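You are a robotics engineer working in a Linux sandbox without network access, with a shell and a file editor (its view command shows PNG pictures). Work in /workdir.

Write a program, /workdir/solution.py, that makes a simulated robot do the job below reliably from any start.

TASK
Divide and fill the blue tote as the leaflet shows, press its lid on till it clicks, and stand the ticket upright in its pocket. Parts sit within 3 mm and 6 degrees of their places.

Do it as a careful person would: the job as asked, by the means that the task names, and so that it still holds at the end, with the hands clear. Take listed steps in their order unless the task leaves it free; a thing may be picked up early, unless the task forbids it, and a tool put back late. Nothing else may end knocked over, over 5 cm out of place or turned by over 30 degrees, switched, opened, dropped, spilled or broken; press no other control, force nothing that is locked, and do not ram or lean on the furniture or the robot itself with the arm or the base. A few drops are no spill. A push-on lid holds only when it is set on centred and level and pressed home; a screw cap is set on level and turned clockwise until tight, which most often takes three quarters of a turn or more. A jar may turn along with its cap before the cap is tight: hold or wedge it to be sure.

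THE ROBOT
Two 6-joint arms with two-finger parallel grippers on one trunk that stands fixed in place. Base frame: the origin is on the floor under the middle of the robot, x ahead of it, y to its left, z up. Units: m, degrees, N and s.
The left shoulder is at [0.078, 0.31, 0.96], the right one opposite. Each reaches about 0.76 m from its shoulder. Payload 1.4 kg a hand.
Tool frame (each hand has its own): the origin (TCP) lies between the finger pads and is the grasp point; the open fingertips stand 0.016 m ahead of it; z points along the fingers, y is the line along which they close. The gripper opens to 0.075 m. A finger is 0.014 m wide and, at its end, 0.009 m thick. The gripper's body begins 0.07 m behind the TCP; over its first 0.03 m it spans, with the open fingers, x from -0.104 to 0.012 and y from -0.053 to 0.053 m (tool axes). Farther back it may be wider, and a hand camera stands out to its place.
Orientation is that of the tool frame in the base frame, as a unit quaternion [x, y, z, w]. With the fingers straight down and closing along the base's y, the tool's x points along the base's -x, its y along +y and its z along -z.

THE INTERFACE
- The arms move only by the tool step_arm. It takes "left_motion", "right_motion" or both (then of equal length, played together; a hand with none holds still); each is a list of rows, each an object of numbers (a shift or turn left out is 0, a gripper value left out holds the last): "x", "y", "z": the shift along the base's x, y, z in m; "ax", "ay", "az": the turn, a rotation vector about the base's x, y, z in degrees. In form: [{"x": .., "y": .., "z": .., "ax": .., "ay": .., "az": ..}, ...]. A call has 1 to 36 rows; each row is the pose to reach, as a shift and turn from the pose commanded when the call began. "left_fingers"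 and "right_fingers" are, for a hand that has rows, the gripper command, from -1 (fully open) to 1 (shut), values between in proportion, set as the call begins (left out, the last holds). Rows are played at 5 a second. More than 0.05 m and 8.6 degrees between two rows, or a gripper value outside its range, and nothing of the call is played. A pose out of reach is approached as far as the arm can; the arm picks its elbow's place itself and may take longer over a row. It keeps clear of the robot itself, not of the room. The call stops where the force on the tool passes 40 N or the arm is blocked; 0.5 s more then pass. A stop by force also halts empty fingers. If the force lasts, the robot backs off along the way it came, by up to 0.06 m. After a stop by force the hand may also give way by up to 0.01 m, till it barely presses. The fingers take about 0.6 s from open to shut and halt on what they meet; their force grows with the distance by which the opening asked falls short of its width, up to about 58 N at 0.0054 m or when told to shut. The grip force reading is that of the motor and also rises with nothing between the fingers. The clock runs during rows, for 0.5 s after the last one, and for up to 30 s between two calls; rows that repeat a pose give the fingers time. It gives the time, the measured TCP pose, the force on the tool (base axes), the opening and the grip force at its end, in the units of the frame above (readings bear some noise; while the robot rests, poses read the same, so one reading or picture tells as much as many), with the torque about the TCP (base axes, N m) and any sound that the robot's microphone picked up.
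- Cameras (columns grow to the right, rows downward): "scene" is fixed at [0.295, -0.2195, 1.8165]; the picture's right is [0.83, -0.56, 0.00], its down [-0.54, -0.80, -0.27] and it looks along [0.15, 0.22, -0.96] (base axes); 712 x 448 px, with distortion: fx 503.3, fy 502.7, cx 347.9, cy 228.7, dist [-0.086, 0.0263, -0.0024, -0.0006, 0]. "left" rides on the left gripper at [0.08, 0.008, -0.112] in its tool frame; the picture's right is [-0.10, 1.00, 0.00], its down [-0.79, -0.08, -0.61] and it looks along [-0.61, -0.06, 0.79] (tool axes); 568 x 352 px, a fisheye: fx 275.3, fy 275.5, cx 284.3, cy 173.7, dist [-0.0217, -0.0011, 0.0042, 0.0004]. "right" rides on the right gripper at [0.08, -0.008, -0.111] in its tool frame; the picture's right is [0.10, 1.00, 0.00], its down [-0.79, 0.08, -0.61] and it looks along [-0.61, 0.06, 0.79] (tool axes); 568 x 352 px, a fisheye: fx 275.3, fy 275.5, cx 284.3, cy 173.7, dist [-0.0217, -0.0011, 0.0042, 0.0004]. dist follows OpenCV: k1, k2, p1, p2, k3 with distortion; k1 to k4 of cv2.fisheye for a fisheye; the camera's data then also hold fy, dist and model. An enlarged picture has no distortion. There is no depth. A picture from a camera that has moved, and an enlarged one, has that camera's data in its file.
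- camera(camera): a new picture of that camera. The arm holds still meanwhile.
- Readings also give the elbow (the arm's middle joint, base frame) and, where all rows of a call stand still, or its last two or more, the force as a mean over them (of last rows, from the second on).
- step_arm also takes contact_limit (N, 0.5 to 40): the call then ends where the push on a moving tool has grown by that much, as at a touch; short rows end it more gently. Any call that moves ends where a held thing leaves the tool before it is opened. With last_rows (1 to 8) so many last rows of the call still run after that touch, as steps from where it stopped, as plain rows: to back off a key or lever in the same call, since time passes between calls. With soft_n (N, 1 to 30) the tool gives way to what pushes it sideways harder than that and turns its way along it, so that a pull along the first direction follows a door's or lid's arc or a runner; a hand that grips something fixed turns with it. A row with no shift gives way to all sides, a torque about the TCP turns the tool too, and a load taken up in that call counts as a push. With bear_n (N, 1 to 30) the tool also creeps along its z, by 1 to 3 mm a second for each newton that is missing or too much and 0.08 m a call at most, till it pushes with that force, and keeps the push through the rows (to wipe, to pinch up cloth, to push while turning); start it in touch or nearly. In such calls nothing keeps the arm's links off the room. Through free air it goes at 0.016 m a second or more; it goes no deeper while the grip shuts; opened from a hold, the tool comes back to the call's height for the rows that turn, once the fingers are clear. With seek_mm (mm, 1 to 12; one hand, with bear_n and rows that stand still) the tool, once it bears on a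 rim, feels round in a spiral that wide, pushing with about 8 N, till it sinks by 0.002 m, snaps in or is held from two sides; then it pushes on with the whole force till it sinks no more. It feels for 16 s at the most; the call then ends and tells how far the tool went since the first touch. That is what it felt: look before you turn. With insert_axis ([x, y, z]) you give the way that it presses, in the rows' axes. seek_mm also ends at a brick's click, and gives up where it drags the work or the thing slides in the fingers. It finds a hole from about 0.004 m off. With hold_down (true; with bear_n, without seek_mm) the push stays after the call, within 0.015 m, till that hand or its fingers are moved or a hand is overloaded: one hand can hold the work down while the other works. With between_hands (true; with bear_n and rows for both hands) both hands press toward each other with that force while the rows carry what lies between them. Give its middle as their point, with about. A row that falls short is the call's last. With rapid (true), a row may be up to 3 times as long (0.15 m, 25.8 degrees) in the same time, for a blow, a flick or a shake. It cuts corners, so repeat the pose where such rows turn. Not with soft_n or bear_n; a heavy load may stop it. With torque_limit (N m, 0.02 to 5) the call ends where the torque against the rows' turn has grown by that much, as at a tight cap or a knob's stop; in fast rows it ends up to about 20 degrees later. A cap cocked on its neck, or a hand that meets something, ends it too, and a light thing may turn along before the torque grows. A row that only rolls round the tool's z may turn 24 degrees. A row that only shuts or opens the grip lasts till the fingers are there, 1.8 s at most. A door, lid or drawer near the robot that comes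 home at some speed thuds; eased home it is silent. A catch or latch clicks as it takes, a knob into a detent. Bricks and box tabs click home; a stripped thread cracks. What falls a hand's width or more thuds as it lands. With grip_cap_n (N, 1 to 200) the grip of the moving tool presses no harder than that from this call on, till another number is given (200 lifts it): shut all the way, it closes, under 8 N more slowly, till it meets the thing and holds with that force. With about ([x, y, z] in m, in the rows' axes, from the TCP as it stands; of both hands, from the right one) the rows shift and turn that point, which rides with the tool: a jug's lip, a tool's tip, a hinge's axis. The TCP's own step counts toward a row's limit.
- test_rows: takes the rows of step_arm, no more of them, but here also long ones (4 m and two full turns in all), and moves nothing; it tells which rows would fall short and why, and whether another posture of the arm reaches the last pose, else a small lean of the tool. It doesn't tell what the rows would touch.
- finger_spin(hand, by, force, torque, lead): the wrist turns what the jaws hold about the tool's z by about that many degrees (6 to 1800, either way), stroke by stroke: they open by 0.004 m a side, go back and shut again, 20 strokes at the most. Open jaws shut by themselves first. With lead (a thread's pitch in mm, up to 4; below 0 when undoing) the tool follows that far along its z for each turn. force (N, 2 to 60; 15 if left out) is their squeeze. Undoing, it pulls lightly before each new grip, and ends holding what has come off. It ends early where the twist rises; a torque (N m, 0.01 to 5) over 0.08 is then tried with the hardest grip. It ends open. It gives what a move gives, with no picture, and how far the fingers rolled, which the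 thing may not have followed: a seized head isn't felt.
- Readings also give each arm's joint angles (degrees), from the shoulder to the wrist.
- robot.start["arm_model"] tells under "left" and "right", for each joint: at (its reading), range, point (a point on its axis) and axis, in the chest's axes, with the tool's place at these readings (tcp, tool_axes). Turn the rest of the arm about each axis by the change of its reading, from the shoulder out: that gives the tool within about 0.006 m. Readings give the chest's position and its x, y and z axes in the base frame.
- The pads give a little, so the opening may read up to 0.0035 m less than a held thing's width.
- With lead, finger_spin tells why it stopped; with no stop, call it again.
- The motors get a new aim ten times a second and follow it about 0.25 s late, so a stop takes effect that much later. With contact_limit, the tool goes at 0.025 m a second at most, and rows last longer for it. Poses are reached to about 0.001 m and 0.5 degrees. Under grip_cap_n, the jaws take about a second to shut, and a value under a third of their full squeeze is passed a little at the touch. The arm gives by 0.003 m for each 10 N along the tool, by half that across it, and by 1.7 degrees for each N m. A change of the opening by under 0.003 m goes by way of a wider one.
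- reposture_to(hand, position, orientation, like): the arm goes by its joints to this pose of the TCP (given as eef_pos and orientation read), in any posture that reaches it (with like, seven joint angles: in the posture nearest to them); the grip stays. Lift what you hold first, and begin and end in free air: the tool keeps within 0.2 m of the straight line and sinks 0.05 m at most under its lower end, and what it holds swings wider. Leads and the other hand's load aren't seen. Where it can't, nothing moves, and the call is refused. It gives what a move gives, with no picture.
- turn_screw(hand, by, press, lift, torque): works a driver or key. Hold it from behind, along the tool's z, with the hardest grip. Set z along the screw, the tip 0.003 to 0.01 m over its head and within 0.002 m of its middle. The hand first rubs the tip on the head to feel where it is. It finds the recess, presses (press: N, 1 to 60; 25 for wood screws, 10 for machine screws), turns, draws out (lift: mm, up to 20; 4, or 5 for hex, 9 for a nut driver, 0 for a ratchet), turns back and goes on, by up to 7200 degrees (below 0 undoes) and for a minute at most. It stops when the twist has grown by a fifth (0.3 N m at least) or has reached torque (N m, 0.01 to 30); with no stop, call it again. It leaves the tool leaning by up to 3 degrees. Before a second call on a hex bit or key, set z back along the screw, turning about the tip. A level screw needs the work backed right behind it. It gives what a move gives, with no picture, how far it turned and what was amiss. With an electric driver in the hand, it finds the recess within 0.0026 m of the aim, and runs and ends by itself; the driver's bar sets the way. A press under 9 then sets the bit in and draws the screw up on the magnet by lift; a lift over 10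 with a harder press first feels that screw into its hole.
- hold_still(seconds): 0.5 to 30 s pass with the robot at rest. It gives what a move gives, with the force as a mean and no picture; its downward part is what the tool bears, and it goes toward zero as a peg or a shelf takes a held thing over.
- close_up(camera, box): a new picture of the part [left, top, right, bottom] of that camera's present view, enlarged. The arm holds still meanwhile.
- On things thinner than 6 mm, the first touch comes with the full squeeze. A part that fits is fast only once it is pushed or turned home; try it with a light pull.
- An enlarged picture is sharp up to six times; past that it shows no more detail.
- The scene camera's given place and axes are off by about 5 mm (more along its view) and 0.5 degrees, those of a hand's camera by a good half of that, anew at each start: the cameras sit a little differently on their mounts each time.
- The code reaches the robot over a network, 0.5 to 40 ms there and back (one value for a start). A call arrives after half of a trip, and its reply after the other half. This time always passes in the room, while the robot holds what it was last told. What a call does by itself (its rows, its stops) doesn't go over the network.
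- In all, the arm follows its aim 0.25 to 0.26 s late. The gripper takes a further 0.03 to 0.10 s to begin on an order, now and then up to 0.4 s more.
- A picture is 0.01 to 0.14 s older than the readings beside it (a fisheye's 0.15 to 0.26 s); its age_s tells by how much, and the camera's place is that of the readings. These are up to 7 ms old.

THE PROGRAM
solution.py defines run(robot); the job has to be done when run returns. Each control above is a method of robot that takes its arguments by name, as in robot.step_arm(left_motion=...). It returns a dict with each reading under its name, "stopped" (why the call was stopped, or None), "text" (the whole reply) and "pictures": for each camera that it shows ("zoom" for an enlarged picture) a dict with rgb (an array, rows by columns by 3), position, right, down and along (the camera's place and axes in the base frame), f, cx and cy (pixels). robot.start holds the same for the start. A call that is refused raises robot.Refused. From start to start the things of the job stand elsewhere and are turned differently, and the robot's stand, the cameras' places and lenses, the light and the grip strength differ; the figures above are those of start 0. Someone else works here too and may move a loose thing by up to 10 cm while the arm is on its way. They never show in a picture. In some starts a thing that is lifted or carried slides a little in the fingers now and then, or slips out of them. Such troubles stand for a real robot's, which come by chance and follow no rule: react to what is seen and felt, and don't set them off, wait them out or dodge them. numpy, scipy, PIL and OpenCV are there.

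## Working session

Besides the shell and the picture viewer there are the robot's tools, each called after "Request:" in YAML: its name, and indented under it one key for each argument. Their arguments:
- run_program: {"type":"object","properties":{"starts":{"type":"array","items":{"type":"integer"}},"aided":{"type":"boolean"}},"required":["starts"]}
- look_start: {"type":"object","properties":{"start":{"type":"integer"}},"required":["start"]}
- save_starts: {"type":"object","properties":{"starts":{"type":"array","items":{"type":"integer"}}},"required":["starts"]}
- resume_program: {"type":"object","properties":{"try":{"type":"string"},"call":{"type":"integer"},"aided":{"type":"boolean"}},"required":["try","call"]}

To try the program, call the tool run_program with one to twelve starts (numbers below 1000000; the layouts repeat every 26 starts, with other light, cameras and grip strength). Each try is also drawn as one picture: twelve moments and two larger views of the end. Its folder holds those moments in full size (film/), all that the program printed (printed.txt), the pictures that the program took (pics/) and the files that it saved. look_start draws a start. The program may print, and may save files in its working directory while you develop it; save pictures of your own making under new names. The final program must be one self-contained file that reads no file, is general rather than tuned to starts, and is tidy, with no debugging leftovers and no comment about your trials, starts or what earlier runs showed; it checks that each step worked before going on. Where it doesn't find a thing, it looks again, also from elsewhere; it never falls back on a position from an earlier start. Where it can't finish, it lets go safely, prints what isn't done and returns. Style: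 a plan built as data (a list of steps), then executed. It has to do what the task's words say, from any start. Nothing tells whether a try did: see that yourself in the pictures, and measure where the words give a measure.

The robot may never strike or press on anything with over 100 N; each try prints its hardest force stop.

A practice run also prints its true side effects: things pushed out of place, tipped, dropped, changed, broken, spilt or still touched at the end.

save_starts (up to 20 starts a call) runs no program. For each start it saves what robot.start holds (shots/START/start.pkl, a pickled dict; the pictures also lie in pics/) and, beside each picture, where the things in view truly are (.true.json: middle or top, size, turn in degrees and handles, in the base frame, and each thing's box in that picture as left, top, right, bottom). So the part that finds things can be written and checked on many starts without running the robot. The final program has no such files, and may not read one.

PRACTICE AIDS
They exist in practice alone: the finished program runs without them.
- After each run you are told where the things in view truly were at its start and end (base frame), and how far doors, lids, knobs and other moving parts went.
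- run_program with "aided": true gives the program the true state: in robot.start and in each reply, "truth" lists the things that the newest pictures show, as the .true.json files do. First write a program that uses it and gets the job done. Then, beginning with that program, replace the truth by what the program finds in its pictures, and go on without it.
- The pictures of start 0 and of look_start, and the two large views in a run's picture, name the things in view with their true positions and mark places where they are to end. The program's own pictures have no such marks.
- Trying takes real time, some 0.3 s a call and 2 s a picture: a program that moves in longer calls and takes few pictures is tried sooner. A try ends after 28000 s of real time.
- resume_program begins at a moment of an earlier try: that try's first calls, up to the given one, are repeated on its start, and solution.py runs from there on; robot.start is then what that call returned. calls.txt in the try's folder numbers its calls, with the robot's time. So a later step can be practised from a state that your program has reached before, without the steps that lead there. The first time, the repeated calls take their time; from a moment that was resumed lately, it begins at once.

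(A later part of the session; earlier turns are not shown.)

```bash
cd /workdir/dev; cat src/c_shapes.py src/d_vision.py
```

```text
# ---------------------------------------------------------------- the things' shapes

TABLE, MAT = 740.0, 743.0


class Blocks:
    """A body of boxes (x0, x1, y0, y1, z0, z1) with rounded edges; the first box holds its top face."""

    def __init__(self, name, colour, boxes, bevel, corner=1.5):
        self.name, self.colour, self.bevel = name, colour, bevel
        boxes = np.array(boxes, float)
        self.low, self.high = boxes[:, 0::2], boxes[:, 1::2]
        self.height, self.span = self.high[0, 2], np.hypot(*abs(boxes[:, :4]).max(0).reshape(2, 2).max(1))
        samples = []
        for low, high in zip(self.low, self.high):
            for axis, side1, side2 in itertools.product(range(3), (-1, 1), (-1, 1)):
                along, normal1, normal2 = np.roll(np.eye(3), -axis, 0) * [[1], [side1], [side2]]
                middle = (low + high + (high - low) * (normal1 + normal2)) / 2
                half = (high - low)[axis] / 2 - corner
                for step in np.linspace(-half, half, max(0, int(half) + 1)):
                    point = middle + along * step
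                    beside = point + 0.1 * np.array([normal1 + normal2, normal1 - normal2, normal2 - normal1])
                    if self.distance(beside).min() > 0:
                        samples.append([point, along, normal1, normal2])
        self.edges = np.array(samples).transpose(1, 0, 2)

    def distance(self, points):
        outside = np.maximum(self.low[..., None] - points.T, points.T - self.high[..., None])
        return (np.linalg.norm(np.maximum(outside, 0), axis=1) + np.minimum(outside.max(1), 0)).min(0)

    def hides(self, eye, points):
        ray = (eye - points)[:, None] + 1e-9
        near, far = (self.low - points[:, None]) / ray, (self.high - points[:, None]) / ray
        enter, leave = np.minimum(near, far).max(2), np.maximum(near, far).min(2)
        return ((leave > np.maximum(enter, 0)) & (enter < 1)).any(1)

    def outline(self, eye, grazing):
        """Points of the contour as seen from `eye`, with its direction and its outward direction.

        A face doesn't count where the sine of the angle at which it is seen is under `grazing`.
        """
        points, along, normal1, normal2 = self.edges
        sight = eye - points
        outward = np.cross(along, sight)
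        outward *= (np.sign((outward * (normal1 + normal2)).sum(1)) / np.linalg.norm(outward, axis=1))[:, None]
        least = grazing * np.linalg.norm(sight, axis=1)
        keep = ((sight * normal1).sum(1) > least) != ((sight * normal2).sum(1) > least)
        keep[keep] = ~self.hides(eye, (points + 0.2 * (normal1 + normal2))[keep])
        return (points + self.bevel * (outward - normal1 - normal2))[keep], along[keep], outward[keep]

    def top_edge(self, every=5):
        """Points on the edge of the top face, with their outward directions."""
        points, along, normal1, normal2 = self.edges
        keep = (points[:, 2] == self.height) & (normal1[:, 2] + normal2[:, 2] > 0) & (along[:, 2] == 0)
        return points[keep][::every], (normal1 + normal2)[keep][::every] * [1, 1, 0]


class Comb(Blocks):
    """A slotted block, known by the edges of its top face alone."""

    def outline(self, eye, grazing):
        points, outward = self.top_edge(2)
        return points, np.cross([0, 0, 1], outward), outward


class Tube:
    """An open tube that stands on its origin; one without a wall is known by its flanks alone."""
    height = 60.0

    def __init__(self, name, colour, radius, wall):
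        self.name, self.colour, self.radius, self.wall, self.span = name, colour, radius, wall, radius
        angles = np.radians(np.arange(0, 360, 7.5))
        self.spokes = np.c_[np.cos(angles), np.sin(angles), 0 * angles]
        self.toppled = shift(-30, 0, radius) @ turn("y", 90)

    def distance(self, points):
        outside = np.array([np.hypot(*points[:, :2].T) - self.radius, abs(points[:, 2] - 30) - 30])
        return np.hypot(*np.maximum(outside, 0)) + np.minimum(outside.max(0), 0)

    def hides(self, eye, points):
        ray = eye - points
        ends = np.sort((np.array([[0.0], [self.height]]) - points[:, 2]) / (ray[:, 2] + 1e-9), axis=0).clip(0, 1)
        nearest = (-(points * ray)[:, :2].sum(1) / ((ray[:, :2] ** 2).sum(1) + 1e-9)).clip(*ends)
        return (ends[1] > ends[0]) & (np.hypot(*(points + ray * nearest[:, None])[:, :2].T) < self.radius)

    def outline(self, eye, grazing):
        rim, normals = self.top_edge(1)
        near = self.spokes[self.spokes @ eye > self.radius * 1.2]
        points, outward = [], []
        for z, up in (0, -1), (self.height, 1):
            facing = self.wall and (eye[2] - z) * up > 0
            points.append((rim * [1, 1, 0] if facing else near * self.radius) + [0, 0, z])
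            outward.append(normals if facing else near + [0, 0, up])
        count = 24 if self.wall else 56
        for side in (-1, 1):
            angle = np.radians(bearing(eye)) + side * np.arccos(min(1, self.radius / np.hypot(*eye[:2])))
            spoke = np.tile([np.cos(angle), np.sin(angle), 0], (count, 1))
            points.append(spoke * self.radius + np.outer(np.linspace(3, 57, count), [0, 0, 1]))
            outward.append(spoke)
        points, outward = np.vstack(points), np.vstack(outward)
        along = np.cross([0, 0, 1], outward)
        along[-2 * count:] = 0, 0, 1
        return points, along, outward

    def top_edge(self, every=2):
        spokes = self.spokes[::every]
        points = np.vstack([spokes * self.radius, spokes * (self.radius - self.wall)])
        return points + [0, 0, self.height], np.vstack([spokes, -spokes])


class Ends:
    """The chamfers of a divider that is seen edge-on: those at its near end and, if `both`, that at its far end."""

    def __init__(self, divider, both):
        self.name, self.colour, self.half, self.both = "ends", divider.colour, divider.high[:, 0].max(), both

    def outline(self, eye, grazing):
        marks = (self.half - 2, 0, 38), (self.half, 0, 36), (self.half, 0, 2), (2 - self.half, -1, 38)
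        points = np.repeat(marks, (5, 16, 16 * (abs(eye[0]) > self.half + 4), 24 * self.both), 0) * np.r_[np.sign(eye[:2]), 1]
        return points, np.tile([0, 1, 0], (len(points), 1)), np.sign(points * [1, 0, 0])


def slotted(name, colour, half, slots, low, high):
    """A divider, 3 thick and 38 high, with two slots from `low` to `high`."""
    ends = [-half] + [slot + side for slot in slots for side in (-1.85, 1.85)] + [half]
    tabs = [(x0, x1, -1.5, 1.5, 0, 38) for x0, x1 in zip(ends[::2], ends[1::2])]
    spine = (-half, half, -1.5, 1.5) + ((high, 38) if high < 38 else (0, low))
    return Blocks(name, colour, tabs + [spine], 0.5, 2.5)


POCKET = [(-37, 37, -62.5, -57.5, 0, 22), (-37, -33, -68, -57.5, 0, 22), (33, 37, -68, -57.5, 0, 22),
          (-37, -27, -68, -65.5, 0, 22), (27, 37, -68, -65.5, 0, 22), (-37, 37, -68, -65.5, 0, 8),
          (-37, 37, -68, -57.5, 0, 4)]
TOTE = Blocks("tote", "blue", [(-66, 66, -57.5, -54.5, 0, 44), (-66, 66, 54.5, 57.5, 0, 44), (-66, -63, -57.5, 57.5, 0, 44),
                               (63, 66, -57.5, 57.5, 0, 44), (-66, 66, -57.5, 57.5, 0, 4)] + POCKET, 0.85)
LID = Blocks("lid", "blue", [(-69.5, 69.5, -61, 61, 0, 32.2), (-32, 32, -6, 6, 32.2, 54)], 1.2)
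CLOSED = Blocks("closed tote", "blue", [(-69.5, 69.5, -61, 61, 38, 70.2), (-32, 32, -6, 6, 70.2, 92),
                                        (-66, 66, -57.5, 57.5, 0, 38)] + POCKET, 1.1)
FILLED = Blocks("filled tote", "blue", [(-76, 76, -68, 68, 0, 64)], 0)
LONG = slotted("long divider", "grey", 62.5, (-21.5, 21.5), 19, 38)
SHORT = slotted("short divider", "yellow", 54, (-24, 13), 0, 19)
TICKET = Blocks("ticket", "paper", [(-32, 32, -0.5, 0.5, 0, 44)], 0.1)
TEETH = [-92] + [slot + side for slot in range(-76, 77, 38) for side in (-1.6, 1.6)] + [92]
RACK = Comb("rack", "wood", [(-40, 40, y0, y1, -6, 11.5) for y0, y1 in zip(TEETH[::2], TEETH[1::2])], 0)
SLEEVE = Tube("red sleeve", "red", 18, 3.0)
FERRULE = Tube("chrome ferrule", "chrome", 15, 2.5)
SPACER = Tube("black tube", "black", 12.5, 2.5)
GLINT = Tube("glint", "steel", 11, 0)


def appearance(shape, pose):
    """A toppled ferrule mirrors the table in its flanks, and shows as a slimmer, grey tube along its top."""
    return (GLINT, shift(*4 * pose[2, :3])) if shape is FERRULE and tilt_of(pose) > 45 else (shape, np.eye(4))


def hand_pieces(width, tip=0):
    """The corners of the hand's convex pieces in the tool frame, with fingers at least `tip` thick."""
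    sections = [(16, -6, 2), (-10, -35, 6.5), (-25, -55, 12), (-62, -104, 25)]
    pieces = []
    for side, pair in itertools.product((-1, 1), zip(sections, sections[1:])):
        pieces.append([(x, side * (width / 2 + y), z) for z, back, thick in pair
                       for x in (6, back) for y in (0, max(thick, tip))])
    pieces.append([(x, y, z) for z in (-62, -100) for x in (12, -104) for y in (-53, 53)])
    return np.array(pieces, float)


@functools.cache
def hand_points(width):
    """Points all over the hand and its camera, in the tool frame."""
    camera = [(x, y, z) for x, z in ((93, -104), (109, -124), (73, -121), (90, -140)) for y in (-26, 26)]
    ramps = [np.linspace([1, 0], [0, 1], count) for count in (6, 7, 3)]
    weights = np.einsum("ai,bj,ck->abcijk", *ramps).reshape(-1, 8)
    return np.vstack([weights @ piece for piece in list(hand_pieces(width, 9)) + [camera]])


# ---------------------------------------------------------------- finding things in pictures

def ramp(value, low, high):
    return np.clip((value - low) / (high - low), 0, 1)


def white_balance(rgb):
    """A hand camera's gain for each colour, from the grey body of the gripper at the bottom of its picture."""
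    body = rgb[-27:-2, 240:330].mean((0, 1))
    return np.float32(np.sqrt(40 * body.mean()) * np.array([1.02, 1, 0.98]) / body)


def likeness(colour, rgb):
    """How well each pixel suits a thing of that colour, from 0 to 1."""
    red, green, blue = np.moveaxis(rgb, -1, 0)
    bright = np.maximum(np.maximum(red, green), blue)
    scale = bright + 15
    if colour == "blue":
        return ramp((blue - np.maximum(red, green)) / scale, 0.15, 0.35)
    if colour == "red":
        return ramp((red - np.maximum(green, blue)) / scale, 0.25, 0.45)
    if colour == "yellow":
        return np.interp((np.minimum(red, green) - blue) / scale, (0, 0.15, 0.3, 0.45), (0, 0.35, 0.35, 1)).astype(np.float32)
    if colour == "wood":
        return ramp((red - blue) / scale, 0.12, 0.22) * ramp((green - blue) / scale, 0.5, 0.4) * ramp(bright, 30, 90)
    plain = ramp((bright - np.minimum(np.minimum(red, green), blue)) / scale, 0.35, 0.2)
    if colour == "grey":
        return plain * ramp((blue - red) / scale, -0.18, -0.06) * ramp(bright, 45, 75)
    if colour == "steel":
        return plain * ramp((blue - red) / scale, -0.3, -0.15)
    if colour == "paper":
        return np.maximum(likeness("grey", rgb), ramp((green - np.maximum(red, blue)) / scale, 0.05, 0.2))
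    if colour == "black":
        return plain * ramp(bright, 140, 95)
    return np.ones_like(bright)


def edge_strength(step, inside, outside):
    """How much a colour step looks like the border of a thing whose colour lies inside."""
    return step / (step + 10) * inside * (1 - 0.4 * outside)


def peaks(totals, grid, floor, yaws, count):
    """The standing poses with the highest totals, given for each yaw and grid point."""
    best, found = totals.max(0), []
    while len(found) < count and best.max() > 0.25:
        index = np.unravel_index(best.argmax(), best.shape)
        found.append(standing(*grid[index][:2], floor, yaws[totals[:, index[0], index[1]].argmax()]))
        best[np.linalg.norm(grid - grid[index], axis=2) < 20] = 0
    return found


class View:
    """An enlarged picture of a hand camera, with the part that the hands leave free."""

    def __init__(self, picture, arm, hands):
        self.arm, self.q = arm, arm.q
        self.focal, self.centre = picture["f"], np.array([picture["cx"], picture["cy"]])
        self.rgb = cv2.GaussianBlur(np.minimum(picture["rgb"] * arm.gain, 255 * arm.gain.min()), (0, 0), 0.8)
        self.free = np.zeros(self.rgb.shape[:2], np.uint8)
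        self.free[4:-4, 4:-4] = 1
        for hand in hands:
            for piece in hand_pieces(hand.width):
                pixels, depth = self.project(place(hand.pose, piece))
                if depth.min() > 5:
                    hull = cv2.convexHull(pixels.clip(-1e4, 1e4).astype(np.int32))
                    cv2.fillConvexPoly(self.free, hull, 0)
                    cv2.polylines(self.free, [hull], True, 0, int(4 * self.focal / max(depth.mean(), 120)) + 1)

    @property
    def eye(self):
        return self.arm.eye_at(self.q)

    def project(self, points):
        local = place(inverse(self.eye), points)
        return self.centre + self.focal * local[..., :2] / np.maximum(local[..., 2:], 1), local[..., 2]

    def sample(self, image, pixels, mode=cv2.INTER_LINEAR):
        return cv2.remap(image, pixels.astype(np.float32), None, mode)

    def shows(self, points):
        pixels, depth = self.project(points)
        free = self.sample(self.free, pixels.reshape(-1, *pixels.shape[-2:]), cv2.INTER_NEAREST)
        return (depth > 20) & (free.reshape(depth.shape) > 0)

    def lattice(self, area, height, cell):
        """A level grid of points over as much of an area as the view shows."""
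        def grid(low, high, step):
            return np.stack(np.meshgrid(*map(np.arange, low, high, (step, step)), height), -1)[:, :, 0]

        rough = grid(*area, 15).reshape(-1, 3)
        rough = rough[self.shows(rough), :2] if self.shows(rough).any() else rough[:1, :2]
        return grid(rough.min(0) - 15, rough.max(0) + 15, cell)

    def search(self, group, floor, area, yaws, cell, count):
        """Likely standing poses of a group within `area`, from the edge of its top face."""
        height = group[0][0].height
        group = [(shape, pose) for shape, pose in group if abs(shape.height - height) < 8]
        grid = self.lattice(area, floor + height, cell)
        seen = self.shows(grid)
        plan = self.sample(self.rgb, self.project(grid)[0])
        directions = [np.array([np.cos(a), np.sin(a)]) for a in np.arange(16) * np.pi / 8]
        slack = np.ones((3, 3) if len(yaws) > 1 else (1, 1), np.uint8)

        def moved(image, by):
            return cv2.warpAffine(image, np.float32([[1, 0, -by[0]], [0, 1, -by[1]]]), image.shape[1::-1],
                                  borderMode=cv2.BORDER_REPLICATE)

        steps = [np.linalg.norm(moved(plan, way) - moved(plan, -way), axis=2) for way in directions[:8]]
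        evidence = {}
        for colour in {shape.colour for shape, _ in group}:
            like = likeness(colour, plan)
            for k, way in enumerate(directions):
                strength = edge_strength(steps[k % 8], moved(like, -way), moved(like, way))
                evidence[colour, k] = np.pad(cv2.dilate(np.where(seen, strength, np.float32(0.15)), slack), 100)
        totals = np.zeros((len(yaws),) + seen.shape, np.float32)
        rows, columns = seen.shape
        for total, yaw in zip(totals, yaws):
            used = 0
            for shape, pose in group:
                pose = turn("z", yaw) @ pose
                points, normals = shape.top_edge()
                for point, normal in zip(place(pose, points), normals @ pose[:3, :3].T):
                    column, row = np.round(point[:2] / cell).astype(int) + 100
                    total += evidence[shape.colour, round(bearing(normal) / 22.5) % 16][row:row + rows, column:column + columns]
                used += len(points)
            total /= used
        return peaks(totals, grid, floor, yaws, count)

    def search_toppled(self, tube, offset, floor, area, count):
        """Likely places of a tube on its side, from the two lines and two arcs that bound it."""
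        grid, yaws = self.lattice(area, floor + offset[2, 3], 3), np.arange(0, 180, 12)
        sight = self.eye[:3, 3] - grid
        totals = np.zeros((len(yaws),) + grid.shape[:2], np.float32)
        for total, yaw in zip(totals, yaws):
            axis = turn("z", yaw)[:3, 0]
            side = np.cross(axis, sight)
            side /= np.linalg.norm(side, axis=2, keepdims=True)
            front = np.cross(side, axis) * np.sign(sight @ axis)[..., None]
            border = [(along * axis + sign * tube.radius * side, sign * side) for along in (-20, 0, 20) for sign in (-1, 1)]
            for end, (across, bulge) in itertools.product((-1, 1), ((-0.5, 0.87), (0.5, 0.87))):
                spoke = across * side - end * bulge * front
                border.append((30 * end * axis + tube.radius * spoke, 0.6 * (end * axis + spoke)))
            for point, outward in border:
                inside, outside = (self.sample(self.rgb, self.project(grid + point + way * outward)[0]) for way in (-2.2, 2.2))
                strength = edge_strength(np.linalg.norm(inside - outside, axis=2) / 2, *likeness(tube.colour, np.stack([inside, outside])))
                total += np.where(self.shows(grid + point), strength, 0.15) / len(border)
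        return peaks(totals, grid, floor, yaws, count)

    def contour(self, group, pose, others, grazing=0):
        """The visible contour of a group: pixels, normals, colours and how the pose moves them."""
        eye = self.eye[:3, 3]
        bodies = [(shape, pose @ offset) for shape, offset in group] + list(others)
        parts, colours = [], []
        for index, (shape, at) in enumerate(bodies[:len(group)]):
            points, along, outward = shape.outline(place(inverse(at), eye), grazing)
            points, along, outward = place(at, points), along @ at[:3, :3].T, outward @ at[:3, :3].T
            keep = self.shows(points) if len(points) else np.zeros(0, bool)
            for other, there in bodies[:index] + bodies[index + 1:]:
                local = inverse(there)
                keep[keep] = ~other.hides(place(local, eye), place(local, points[keep]))
            parts.append(np.stack([points, along, outward])[:, keep])
            colours += [shape.colour] * keep.sum()
        points, along, outward = np.concatenate(parts, axis=1)
        pixels, depth = self.project(points)
        tangent = self.project(points + 0.1 * along)[0] - pixels
        normal = tangent[:, ::-1] * [1, -1] / (np.linalg.norm(tangent, axis=1, keepdims=True) + 1e-12)
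        normal *= np.sign(((self.project(points + 0.1 * outward)[0] - pixels) * normal).sum(1))[:, None]
        local = place(inverse(pose), points)
        slope = np.stack([((self.project(place(pose @ twist(step), local))[0] - pixels) * normal).sum(1) / 0.01
                          for step in 0.01 * np.eye(6)], 1)
        return pixels, normal, np.array(colours), slope, depth

    def belies(self, group, pose):
        """Whether a tube's match lies on paper, which is paler than the table, or is a glint without highlights."""
        pixels, normal, _, _, depth = self.contour(group, pose, ())
        pale = self.rgb.min(2)
        table = np.average(pale, weights=likeness("wood", self.rgb) + 1e-6)
        rings = [pixels + normal * (step * self.focal / depth)[:, None] for step in (4, -2, -4, -6, -8, -10)]
        beside, *within = self.sample(pale, np.array(rings)) / table
        dim, bright = np.percentile(within, (10, 90))
        return np.median(beside) > 1.2 or group[0][0] is GLINT and bright < max(1.25, dim + 0.5)

    def edges(self, pixels, normal, colours, reach):
        """The strongest edges along each normal: their offsets in pixels and their strengths."""
        offsets = np.arange(-reach - 3, reach + 4)
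        line = pixels[:, None] + offsets[None, :, None] * normal[:, None]
        across = (normal[:, ::-1] * [1, -1])[:, None]
        rgb = sum(self.sample(self.rgb, line + k * across) for k in (-1.5, 0, 1.5)) / 3
        like = np.zeros(rgb.shape[:2], np.float32)
        for colour in set(colours):
            like[colours == colour] = likeness(colour, rgb[colours == colour])
        step = np.linalg.norm(rgb[:, 2:] - rgb[:, :-2], axis=2)
        before, peak, after = step[:, 1:-3], step[:, 2:-2], step[:, 3:-1]
        strength = edge_strength(peak, np.maximum(like[:, 1:-5], like[:, 2:-4]), like[:, 5:-1])
        strength *= (peak >= before) & (peak > after) & (self.sample(self.free, line[:, 3:-3], cv2.INTER_NEAREST) > 0)
        exact = offsets[3:-3] + 0.5 * (before - after) / np.minimum(before - 2 * peak + after, -1e-6)
        best = np.argsort(-strength, axis=1)[:, :6]
        return np.take_along_axis(exact, best, 1), np.take_along_axis(strength, best, 1)

    def fit(self, group, guess, spread, others=()):
        """Match a group to the picture; a blue wall seen at a flat angle may mirror the table and not show."""
        matches = [self.match(group, guess, spread, others, grazing) for grazing in ((0, 0.2) if group[0][0].colour == "blue" else (0,))]
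        return max(matches, key=lambda match: match.merit - 0.02 * np.square(untwist(inverse(guess) @ match.pose) / spread).sum())

    def fit_ends(self, divider, pose):
        """How a held divider lies in its plane. It may have turned about the pads, or slid down.

        Only its far end shows a slide; that is a thin strip between the fingers, which is widened first.
        """
        wide, pads = copy.copy(self), shift(z=divider.height - 6)
        beside = np.stack([np.roll(self.rgb, step, 1) for step in (0, -1, 1, -2, 2)])
        best = (likeness(divider.colour, beside) * beside[..., 1]).argmax(0) * (1 - self.free)
        wide.rgb, wide.free = np.take_along_axis(beside, best[None, ..., None], 0)[0], np.ones_like(self.free)
        for both, scale, least in (True, 1, 0.88), (False, 1, 0.7), (True, 3, 0.88), (False, 3, 0.7), (False, 1, 0):
            spread = 1.5 * scale, 0.02, 3 * both + 0.1, 0.02, 2.5 * scale, 0.02
            match = wide.fit([(Ends(divider, both), inverse(pads))], pose @ pads, spread)
            if match.score >= least:
                return match.pose @ inverse(pads)

    def match(self, group, guess, spread, others, grazing):
        """Lay a group's contour on the picture's edges, from a guess with the given standard deviations."""
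        random = np.random.default_rng(0)
        pose, prior = guess, np.diag(1 / np.square(np.array(spread, float)))
        scatter = np.linalg.inv(prior)
        for stage in range(4):
            pixels, normal, colours, slope, depth = self.contour(group, pose, others, grazing)
            if len(pixels) < 20:
                return Match(guess, prior, 0.0, len(pixels))
            blur = np.sqrt(((slope @ scatter) * slope).sum(1))
            offsets, strengths = self.edges(pixels, normal, colours, int(np.clip(2.5 * np.percentile(blur, 90), 4, 90)))
            away = untwist(inverse(guess) @ pose)
            change = np.zeros(6)
            if stage < 2:
                some = slice(None, None, len(pixels) // 150 + 1)
                for _ in range(3):
                    width = np.maximum(0.4 * np.sqrt(((slope[some] @ scatter) * slope[some]).sum(1)), 1.2)[:, None]
                    trials = np.vstack([change, random.multivariate_normal(change, scatter, 400)])
                    miss = ((trials @ slope[some].T)[..., None] - offsets[some]) / width
                    merit = (strengths[some] / (1 + miss**2)).max(2).mean(1)
                    merit -= 0.004 * (((trials + away) @ prior) * (trials + away)).sum(1)
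                    elite = trials[np.argsort(-merit)[:12]]
                    scatter = 0.2 * scatter + 0.6 * np.cov(elite.T)
                    change = elite[:3].mean(0)
            unit = np.maximum(0.25 * self.focal / depth, 0.8)
            for width in (3, 2, 1.5, 1, 1) if stage else ():
                miss = offsets - (slope @ change)[:, None]
                merit = strengths / (1 + (miss / (width * unit[:, None]))**2)**2
                pick = np.arange(len(pixels)), merit.argmax(1)
                weight = merit[pick] / (1.5 * unit)**2
                information = slope.T @ (weight[:, None] * slope) + prior
                change += np.linalg.solve(information, slope.T @ (weight * miss[pick]) - prior @ (away + change))
            pose = pose @ twist(change)
            if stage:
                scatter = 9 * np.linalg.inv(information)
        return Match(pose, information, float(np.minimum(merit[pick] / 0.4, 1).mean()), len(pixels))


class Match:
    """A fitted pose, its information matrix, and the share of its contour points that lie on edges."""

    def __init__(self, pose, information, score, points):
        self.pose, self.information, self.score, self.points = pose, information, score, points
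        self.merit = score * points / (points + 100)

    def flipped(self):
        signs = np.array([-1, -1, 1, -1, -1, 1])
        return Match(self.pose @ turn("z", 180), self.information * np.outer(signs, signs), self.score, self.points)
```

```bash
cd /workdir/dev; cat src/e_arm.py src/f_world.py src/g_scene.py
```

```text
# ---------------------------------------------------------------- moving the arms

OPEN, FULL_FORCE = 75.0, 200
ROW_SHIFT, ROW_TURN = 42.0, 7.5
RUN_UP = np.array([1.5, 0, 2.0, 0, 2.0, 2.5])
SLACK = np.array([0, 1.1, 1.1, 0.9, 0, 0])
OVERRUN = np.array([5, 2, 4, 2, 2, 3])


class Trouble(Exception):
    """A step didn't go as it should."""


class Arm:
    """One arm. Its poses are those that the camera calibration takes for the true ones."""

    def __init__(self, robot, side):
        self.robot, self.side, self.sign = robot, side, 1 if side == "left" else -1
        self.lens = robot.start["pictures"][side]
        self.offset, self.heard, self.gain = np.zeros(6), "", white_balance(self.lens["rgb"])
        self.read(robot.start)
        self.aim = forward(self.sign, self.q)
        camera = shift(*1000 * np.array(self.lens["position"]))
        camera[:3, :3] = Rotation.from_matrix(np.transpose([self.lens[k] for k in ("right", "down", "along")])).as_matrix()
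        tool = shift(*1000 * np.array(robot.start[side + "_eef_pos"]))
        tool[:3, :3] = Rotation.from_quat(robot.start[side + "_orientation"]).as_matrix()
        self.mount = self.nominal_mount = inverse(tool) @ camera
        self.target = self.pose

    def read(self, reply):
        self.reply, self.q = reply, np.delete(reply[self.side + "_joint angles"], 2)
        self.heard += str(reply.get("heard", ""))
        self.width = 1000 * reply[self.side + "_width"]

    @property
    def pose(self):
        return forward(self.sign, self.q + self.offset)

    def eye_at(self, q):
        return forward(self.sign, q + self.offset) @ self.mount

    def joints(self, pose):
        return backward(self.sign, pose) - self.offset

    def margin(self, pose):
        """How many degrees the nearest joint stays from the end of its range."""
        q = self.joints(pose)
        return min((q - JOINT_LOW).min(), (JOINT_HIGH - q).min())

    def radial(self, point):
        return bearing(point[:3] - arm_base(self.sign))

    def within_reach(self, pose):
        """The pose, drawn towards the shoulder as far as the elbow needs."""
        way = turn("z", self.radial(pose[:, 3]))[:3, 0]
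        for _ in range(100):
            q = self.joints(pose)
            if q[2] < JOINT_LOW[2]:
                pose = shift(*-3 * way) @ pose
            elif q[3] > JOINT_HIGH[3] - 2:
                pose = shift(*-2 * way[:2], -2) @ pose
            else:
                break
        return pose

    def play(self, path, width=None, **options):
        """Send a list of joint positions as rows; tell whether they were all played."""
        path = list(np.clip(path, JOINT_LOW - OVERRUN, JOINT_HIGH + OVERRUN))
        poses = [forward(self.sign, q) for start, end in zip([backward(self.sign, self.aim)] + path, path)
                 for q in self.rows_to(start, end, ROW_SHIFT + 5)]
        if width is not None:
            options[self.side + "_fingers"] = float(np.clip(1 - 2 * width / OPEN, -1, 1))
        for first in range(0, len(poses), 20):
            rows = [dict(zip(("x", "y", "z", "ax", "ay", "az"),
                             map(float, np.r_[(pose - self.aim)[:3, 3] / 1000, untwist(pose @ inverse(self.aim))[3:]])))
                    for pose in poses[first:first + 20]]
            self.read(self.robot.step_arm(**{self.side + "_motion": rows}, **options))
            self.aim = poses[first + len(rows) - 1]
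            if self.reply["stopped"] or any(words in self.reply["text"] for words in ("commanded pose now", "out of reach")):
                self.aim, self.target = forward(self.sign, self.q), self.pose
                if self.reply["stopped"]:
                    raise Trouble(f"the {self.side} arm stopped: {self.reply['stopped']}")
                return False
        return True

    def rows_to(self, start, end, step=ROW_SHIFT):
        """Joint positions from `start` to `end`, evenly spaced, the height changing evenly too."""
        heights = forward(self.sign, start)[2, 3], forward(self.sign, end)[2, 3]
        for count in itertools.count(1):
            poses = [forward(self.sign, q) for q in np.linspace(start, end, count + 1)]
            moves = np.array([untwist(inverse(a) @ b) for a, b in zip(poses, poses[1:])])
            if np.linalg.norm(moves[:, :3], axis=1).max() <= step and np.linalg.norm(moves[:, 3:], axis=1).max() <= ROW_TURN:
                break
        return [backward(self.sign, shift(z=max(0, z - pose[2, 3])) @ pose).clip(JOINT_LOW - OVERRUN, JOINT_HIGH + OVERRUN)
                for pose, z in zip(poses, np.linspace(*heights, count + 1))][1:-1] + [end]

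    def move(self, *poses, step=ROW_SHIFT, rest=0, **options):
        """Go through the poses, pausing for a row at each corner and for `rest` rows at the end."""
        path = [backward(self.sign, self.aim)]
        for pose in poses:
            path += self.rows_to(path[-1], self.joints(pose), step)
            path.append(path[-1])
        self.target = poses[-1]
        return self.play(path[1:-1] + path[-1:] * rest, **options)

    def settle(self, pose, rise=30, **options):
        """Come down on a pose with every joint running its usual way, so that friction repeats."""
        end, above = self.joints(pose), self.joints(self.within_reach(shift(z=rise) @ pose))
        above[1] = min(above[1], end[1] - 2.3)
        outside = above - RUN_UP * np.where(end - above > -0.3, 1, -1)
        path = [backward(self.sign, self.aim)]
        if self.target[2, 3] < pose[2, 3] + rise - 5:
            lifted = self.within_reach(shift(z=pose[2, 3] + rise - self.target[2, 3]) @ self.target)
            path += self.rows_to(path[-1], self.joints(lifted))
            path.append(path[-1])
        path += self.rows_to(path[-1], outside) + [outside, (outside + above) / 2, above]
        path += self.rows_to(above, end, 11) + [end, end]
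        self.target = pose
        if self.play(path[1:], **options) and np.linalg.norm((self.pose - pose)[:3, 3]) < 25:
            note("miss", self.q - end, end - above)
            miss = untwist(inverse(self.aim) @ forward(self.sign, self.q))
            trust = np.clip(abs(miss) / [3, 3, 3, 1.2, 1.2, 1.2], 0.3, 0.8)
            self.aim = self.aim @ twist(trust * miss)

    def drag(self, pose):
        """Go to a pose against friction, adding to each joint's aim what it still falls short by."""
        end, extra = self.joints(pose), np.zeros(6)
        self.move(pose, step=5, rest=2)
        for _ in range(4):
            extra = np.clip(extra + 0.8 * (end - self.q), -6, 6)
            self.play([end + extra] * 3)

    def lift(self, height, **options):
        """Rise straight up: the joints first take up their slack, so that they all start together."""
        start = self.joints(self.target)
        self.target = self.within_reach(shift(z=height) @ self.target)
        low = self.joints(self.within_reach(shift(z=min(height, 25)) @ forward(self.sign, start + self.offset)))
        slack = SLACK * np.clip((low - start) / 0.5, -1, 1)
        path = [start] + self.rows_to(start, low, 9) + self.rows_to(low, self.joints(self.target), 25)
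        return self.play([backward(self.sign, self.aim)] + [q + slack for q in path + path[-1:]], **options)

    def pressing(self, pose, depth):
        """The joint positions that make the springy arm push straight down at a pose."""
        q = self.joints(pose)
        lever = np.array([forward(self.sign, q + step)[2, 3] - forward(self.sign, q)[2, 3] for step in np.eye(6)])
        return q - depth * lever / (lever @ lever)

    def grip(self, width, force=FULL_FORCE):
        """Move the fingers; the jolt of their meeting a thing can stop the call, which is then repeated."""
        for _ in range(2):
            with contextlib.suppress(Trouble):
                return self.play([backward(self.sign, self.aim)] * (3 if force == FULL_FORCE else 7), width, grip_cap_n=force)
        raise Trouble(f"the {self.side} fingers are hindered")

    def photograph(self, points):
        """An enlarged picture that holds the given points, as far as the camera sees them."""
        local = place(inverse(self.eye_at(self.q)), points)
        off_axis = np.hypot(local[:, 0], local[:, 1]) + 1e-9
        pixels = local[:, :2] * (self.lens["f"] * np.arctan2(off_axis, local[:, 2]) / off_axis)[:, None]
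        pixels += self.lens["cx"], self.lens["cy"]
        low, high = pixels.min(0).clip([60, 0], [440, 190]), pixels.max(0).clip([120, 60], [508, 260])
        box = [int(v) for v in np.r_[low, np.maximum(high, low + 60)]]
        return self.robot.close_up(camera=self.side, box=box)["pictures"]["zoom"]

    def viewpoint(self, point, distance, heading, tilt, lean=0.0):
        """The tool pose from which the camera sees a point well clear of the fingers."""
        pose = pointing(heading, tilt, lean)
        return shift(*(point[:3] - place(pose @ self.mount, distance * np.array([0, -0.29, 0.96])))) @ pose


# ---------------------------------------------------------------- what stands where

class Thing:
    """A thing that stands by itself, or is fixed to a base: the rack, the tote or an arm."""

    def __init__(self, shape, pose, base=None):
        self.shape, self.name = shape, shape.name
        self.in_place, self.tries = False, 0
        self.put(pose, base)

    def put(self, pose, base=None):
        self.base, self.local = base, pose if base is None else inverse(base.pose) @ pose

    @property
    def pose(self):
        return self.local if self.base is None else self.base.pose @ self.local

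    @property
    def position(self):
        return self.pose[:3, 3]


def alone(shape):
    return [(shape, np.eye(4))]


def levelled(pose, floor):
    return standing(*pose[:2, 3], floor, bearing(pose[:, 0]))


def apart(first, second):
    return np.hypot(*(first - second)[:2, 3])


def clearance(points, bodies):
    """The least distance between some points and some (shape, pose) pairs, up to 30."""
    least = 30
    for shape, pose in bodies:
        local = (points - pose[:3, 3]) @ pose[:3, :3]
        near = local[:, 0]**2 + local[:, 1]**2 < (shape.span + least)**2
        if near.any():
            least = min(least, shape.distance(local[near]).min())
    return least


def calibrate(sightings):
    """Set the arms' joint offsets and camera mounts so that the sightings agree and stand level.

    A sighting is a view, the match found in it, the thing seen and the height it stands on.
    """
    arms = list({view.arm: 0 for view, _, _, _ in sightings})
    floors = {thing: floor for _, _, thing, floor in sightings}
    starts = {thing: levelled(thing.pose, floor) for thing, floor in floors.items()}
    play = np.array([0.25, 0.12, 0.12, 0.12, 0.15, 0.15])
    seen = []
    for view, match, thing, _ in sightings:
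        relative = inverse(view.eye) @ match.pose
        sway = np.transpose([untwist(inverse(match.pose) @ view.arm.eye_at(view.q + step) @ relative) for step in np.diag(play)])
        noise = 4 * np.linalg.inv(match.information) + sway @ sway.T + np.diag([0.3, 0.3, 0.3, 0.1, 0.1, 0.1])**2
        seen.append((view, relative, thing, np.linalg.inv(np.linalg.cholesky(noise))))
    spread = np.r_[np.tile([1.5] * 6 + [2.0] * 3 + [0.3] * 3, len(arms)),
                   np.ravel([[50, 50, 1.5, 0.8, 0.8, 20] if thing.shape is TOTE else [50, 50, 0.3, 0.1, 0.1, 20] for thing in starts])]

    def residuals(scaled):
        values = (scaled * spread).reshape(-1, 6)
        for arm, offset, mount in zip(arms, values[0::2], values[1::2]):
            arm.offset, arm.mount = offset, arm.nominal_mount @ twist(mount)
        poses = {thing: start @ twist(value) for (thing, start), value in zip(starts.items(), values[2 * len(arms):])}
        errors = [weight @ untwist(inverse(poses[thing]) @ view.eye @ relative) for view, relative, thing, weight in seen]
        for thing, pose in poses.items():
            thing.put(pose)
        return np.concatenate([error / (1 + error @ error / 25)**0.25 for error in errors] + [scaled])

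    errors = residuals(least_squares(residuals, np.zeros(len(spread)), max_nfev=15).x)
    note("chi", np.linalg.norm(errors[:6 * len(seen)].reshape(-1, 6), axis=1), [arm.offset for arm in arms])


AREA = np.array([[180.0, -520.0], [860.0, 580.0]])
ROUGH, NEAR, CLOSE = (5, 5, 10, 2.5, 2.5, 3), (6, 6, 4, 1, 1, 3), (2, 2, 2, 0.7, 0.7, 1)
LYING = 3, 6, 6, 3, 0.7, 0.1
RACK_FLOOR = TABLE + 6
RACKED = [(SHORT, 38), (SHORT, 76), (LONG, -38), (LONG, 0), (TICKET, -76)]
TUBES, PLATES = (SLEEVE, FERRULE, SPACER), (LONG, SHORT, TICKET)
ALL_ROUND = (0, 0, 290), (60, 15, 290), (0, 38, 320), (-60, 15, 290)


def around(point, size, height=30):
    return point[:3] + np.array(list(itertools.product((-size, size), (-size, size), (0, height))))


class Scene:
    """The two arms and what they have seen of the things on the table."""

    def __init__(self, robot):
        self.left, self.right = self.arms = Arm(robot, "left"), Arm(robot, "right")
        self.tote = self.lid = self.rack = self.berth = self.rack_home = None
        self.things = []
        self.lanes = itertools.cycle((200, 130, 270))

    def view(self, arm, points):
        return View(arm.photograph(points), arm, self.arms)

    def group(self, thing):
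        """The shapes by which a thing is found, the one that gives the top face first."""
        parts = [(part.shape, part.local) for part in self.things if part.base is thing and thing is self.rack]
        own = [appearance(thing.shape, thing.pose)]
        return parts + own if len(parts) > 2 else own + parts

    def others(self, thing):
        return [(other.shape, other.pose) for other in self.things
                if other is not thing and not (thing is self.rack and other.base is thing)]

    def park(self, arm):
        parked = shift(280, 380 * arm.sign, 1010) @ pointing(0)
        if apart(arm.target, parked) > 1:
            arm.move(arm.within_reach(shift(z=max(0, 930 - arm.target[2, 3])) @ arm.target), parked)

    def call(self, arm):
        """Make room for an arm."""
        self.park(self.right if arm is self.left else self.left)

    def sweep(self):
        """Pictures of the whole table from above, each time from other places."""
        views, sideways = [], next(self.lanes)
        for arm, (x, z, tilt, near, far) in itertools.product(self.arms, ((240, 1125, 2, 230, 520), (270, 1190, 22, 430, 800))):
            self.call(arm)
            pose = pointing(0, tilt)
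            pose = shift(*np.array([x, sideways * arm.sign, z]) - (pose @ arm.mount)[:3, 3]) @ pose
            arm.settle(arm.within_reach(pose), rise=5, width=0)
            for sides in (-80, 260), (170, 520):
                views.append(self.view(arm, list(itertools.product((near, far), np.multiply(sides, arm.sign), [770]))))
        return views

    def circle(self, arm, point, sides, size=95):
        """Pictures of a point from several sides, each given as a swing, a tilt and a distance; more slanted if it is far."""
        views = []
        self.call(arm)
        for swing, tilt, distance in sides:
            poses = [arm.viewpoint(point, distance + 2 * more, arm.radial(point) + swing, tilt + more) for more in range(0, 40, 5)]
            for pose in poses + [arm.within_reach(poses[0])]:
                if arm.margin(pose) >= 0 and pose[2, 3] > 880 and np.hypot(*(pose[:3, 3] - arm_base(arm.sign))[:2]) > 170:
                    arm.settle(pose, rise=15, width=0)
                    views.append(self.view(arm, around(point, size)))
                    break
        return views

    def spot(self, views, group, floor, area=AREA, others=()):
        """Every place where the views may show a group, as (view, match), the best first."""
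        (shape, offset), found = group[0], []
        tubular = isinstance(shape, Tube)
        for view in views:
            if tilt_of(offset) > 45:
                poses = view.search_toppled(shape, offset, floor, area, 6)
            elif tubular:
                poses = view.search(group, floor, area, [0], 1.5, 5)
            else:
                poses = view.search(group, floor, area, np.arange(0, 360 if shape in PLATES else 180, 5), 2.5, 2)
            for pose, flip in itertools.product(poses, (0, 180) if shape in (TOTE, CLOSED, RACK) else (0,)):
                match = view.fit(group, pose @ turn("z", flip), (3, 3, 4, 1.5, 1.5, 5) if tubular else ROUGH, others)
                if match.score > 0.4 and not (tubular and view.belies(group, match.pose)):
                    found.append((view, match))
        return sorted(found, key=lambda pair: -pair[1].merit)

    def confirm(self, views, thing, floor):
        """The sightings of the tote or the lid, one for a view, turned the way that the views favour."""
        group, others = alone(thing.shape), self.others(thing)
        found = self.spot(views, group, floor, thing.position[:2] + [[-120], [120]], others)
        found = {view: match for view, match in found[::-1]
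                 if match.score > 0.72 and match.points > 200 and apart(match.pose, thing.pose) < 50}
        if not found:
            raise Trouble(f"the {thing.name} isn't seen clearly")

        def agreeing(lead):
            cosines = {view: match.pose[:3, 0] @ lead.pose[:3, 0] for view, match in found.items()}
            return [(view, match if cosines[view] > 0 else match.flipped()) for view, match in found.items() if abs(cosines[view]) > 0.98]

        best = max(map(agreeing, found.values()), key=lambda pairs: sum(match.merit for _, match in pairs))
        votes = [view.fit(group, match.pose, CLOSE, others).score - view.fit(group, match.flipped().pose, CLOSE, others).score
                 for view, match in best]
        note("VOTES", thing.name, np.array(votes) * 100)
        best = [(view, match.flipped() if sum(votes) < 0 else match, thing, floor) for view, match in best]
        thing.put(best[0][1].pose)
        return best

    def note_tubes(self, views):
        """Take the standing tubes from the views, forgetting those noted before."""
        self.things = [thing for thing in self.things if thing.shape not in TUBES or thing.base]
        bodies = self.others(None)
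        found = [(match.merit + 0.1 * (shape is SLEEVE), shape, view, match) for shape in TUBES
                 for view, match in self.spot(views, alone(shape), TABLE, AREA, bodies)
                 if match.points > 110 and match.merit > 0.3 and clearance([match.pose[:3, 3] + [0, 0, 10]], bodies) > 8]
        found.sort(key=lambda entry: -entry[0])
        while found:
            same = [entry for entry in found if apart(entry[3].pose, found[0][3].pose) < 28]
            found = [entry for entry in found if entry not in same]
            shape = max(TUBES, key=lambda shape: sum(merit**3 for merit, kind, _, _ in same if kind is shape))
            if sum(thing.shape is shape for thing in self.things) < 3:
                poses = [match.pose for _, kind, _, match in same if kind is shape]
                self.things.append(Thing(shape, standing(*np.median(poses, 0)[:2, 3], TABLE)))

    def survey(self):
        """Find every thing, and calibrate the arms on the tote and the lid."""
        views = self.sweep()
        pairs = [(tote, lid) for (_, tote), (_, lid) in itertools.product(
            self.spot(views, alone(TOTE), MAT), self.spot(views, alone(LID), TABLE)) if apart(tote.pose, lid.pose) > 115]
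        if not pairs:
            raise Trouble("the tote and its lid aren't in sight")
        tote, lid = max(pairs, key=lambda pair: pair[0].merit + pair[1].merit)
        self.tote, self.lid = self.things = [Thing(TOTE, levelled(tote.pose, MAT)), Thing(LID, levelled(lid.pose, TABLE))]
        close = []
        for arm in self.right, self.left:
            close += self.circle(arm, self.lid.position, [(0, 25, 300)]) + self.circle(arm, self.tote.position, ALL_ROUND)
        calibrate(self.confirm(views + close, self.tote, MAT) + self.confirm(views + close, self.lid, TABLE))
        racks = self.spot(views, [(shape, shift(y=y)) for shape, y in RACKED] + alone(RACK), RACK_FLOOR, AREA, self.others(None))
        if not racks:
            raise Trouble("the rack with the dividers isn't in sight")
        self.rack = Thing(RACK, levelled(racks[0][1].pose, RACK_FLOOR))
        self.things += [self.rack] + [Thing(shape, self.rack.pose @ shift(y=y), self.rack) for shape, y in RACKED]
        self.berth, self.rack_home = self.tote.pose, self.rack.pose
        self.note_tubes(views)
        for _ in range(2):
            if sum(thing.shape in TUBES for thing in self.things) < 9:
                note("FEW", [thing.name for thing in self.things])
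                views += self.sweep()
                self.note_tubes(views)
```

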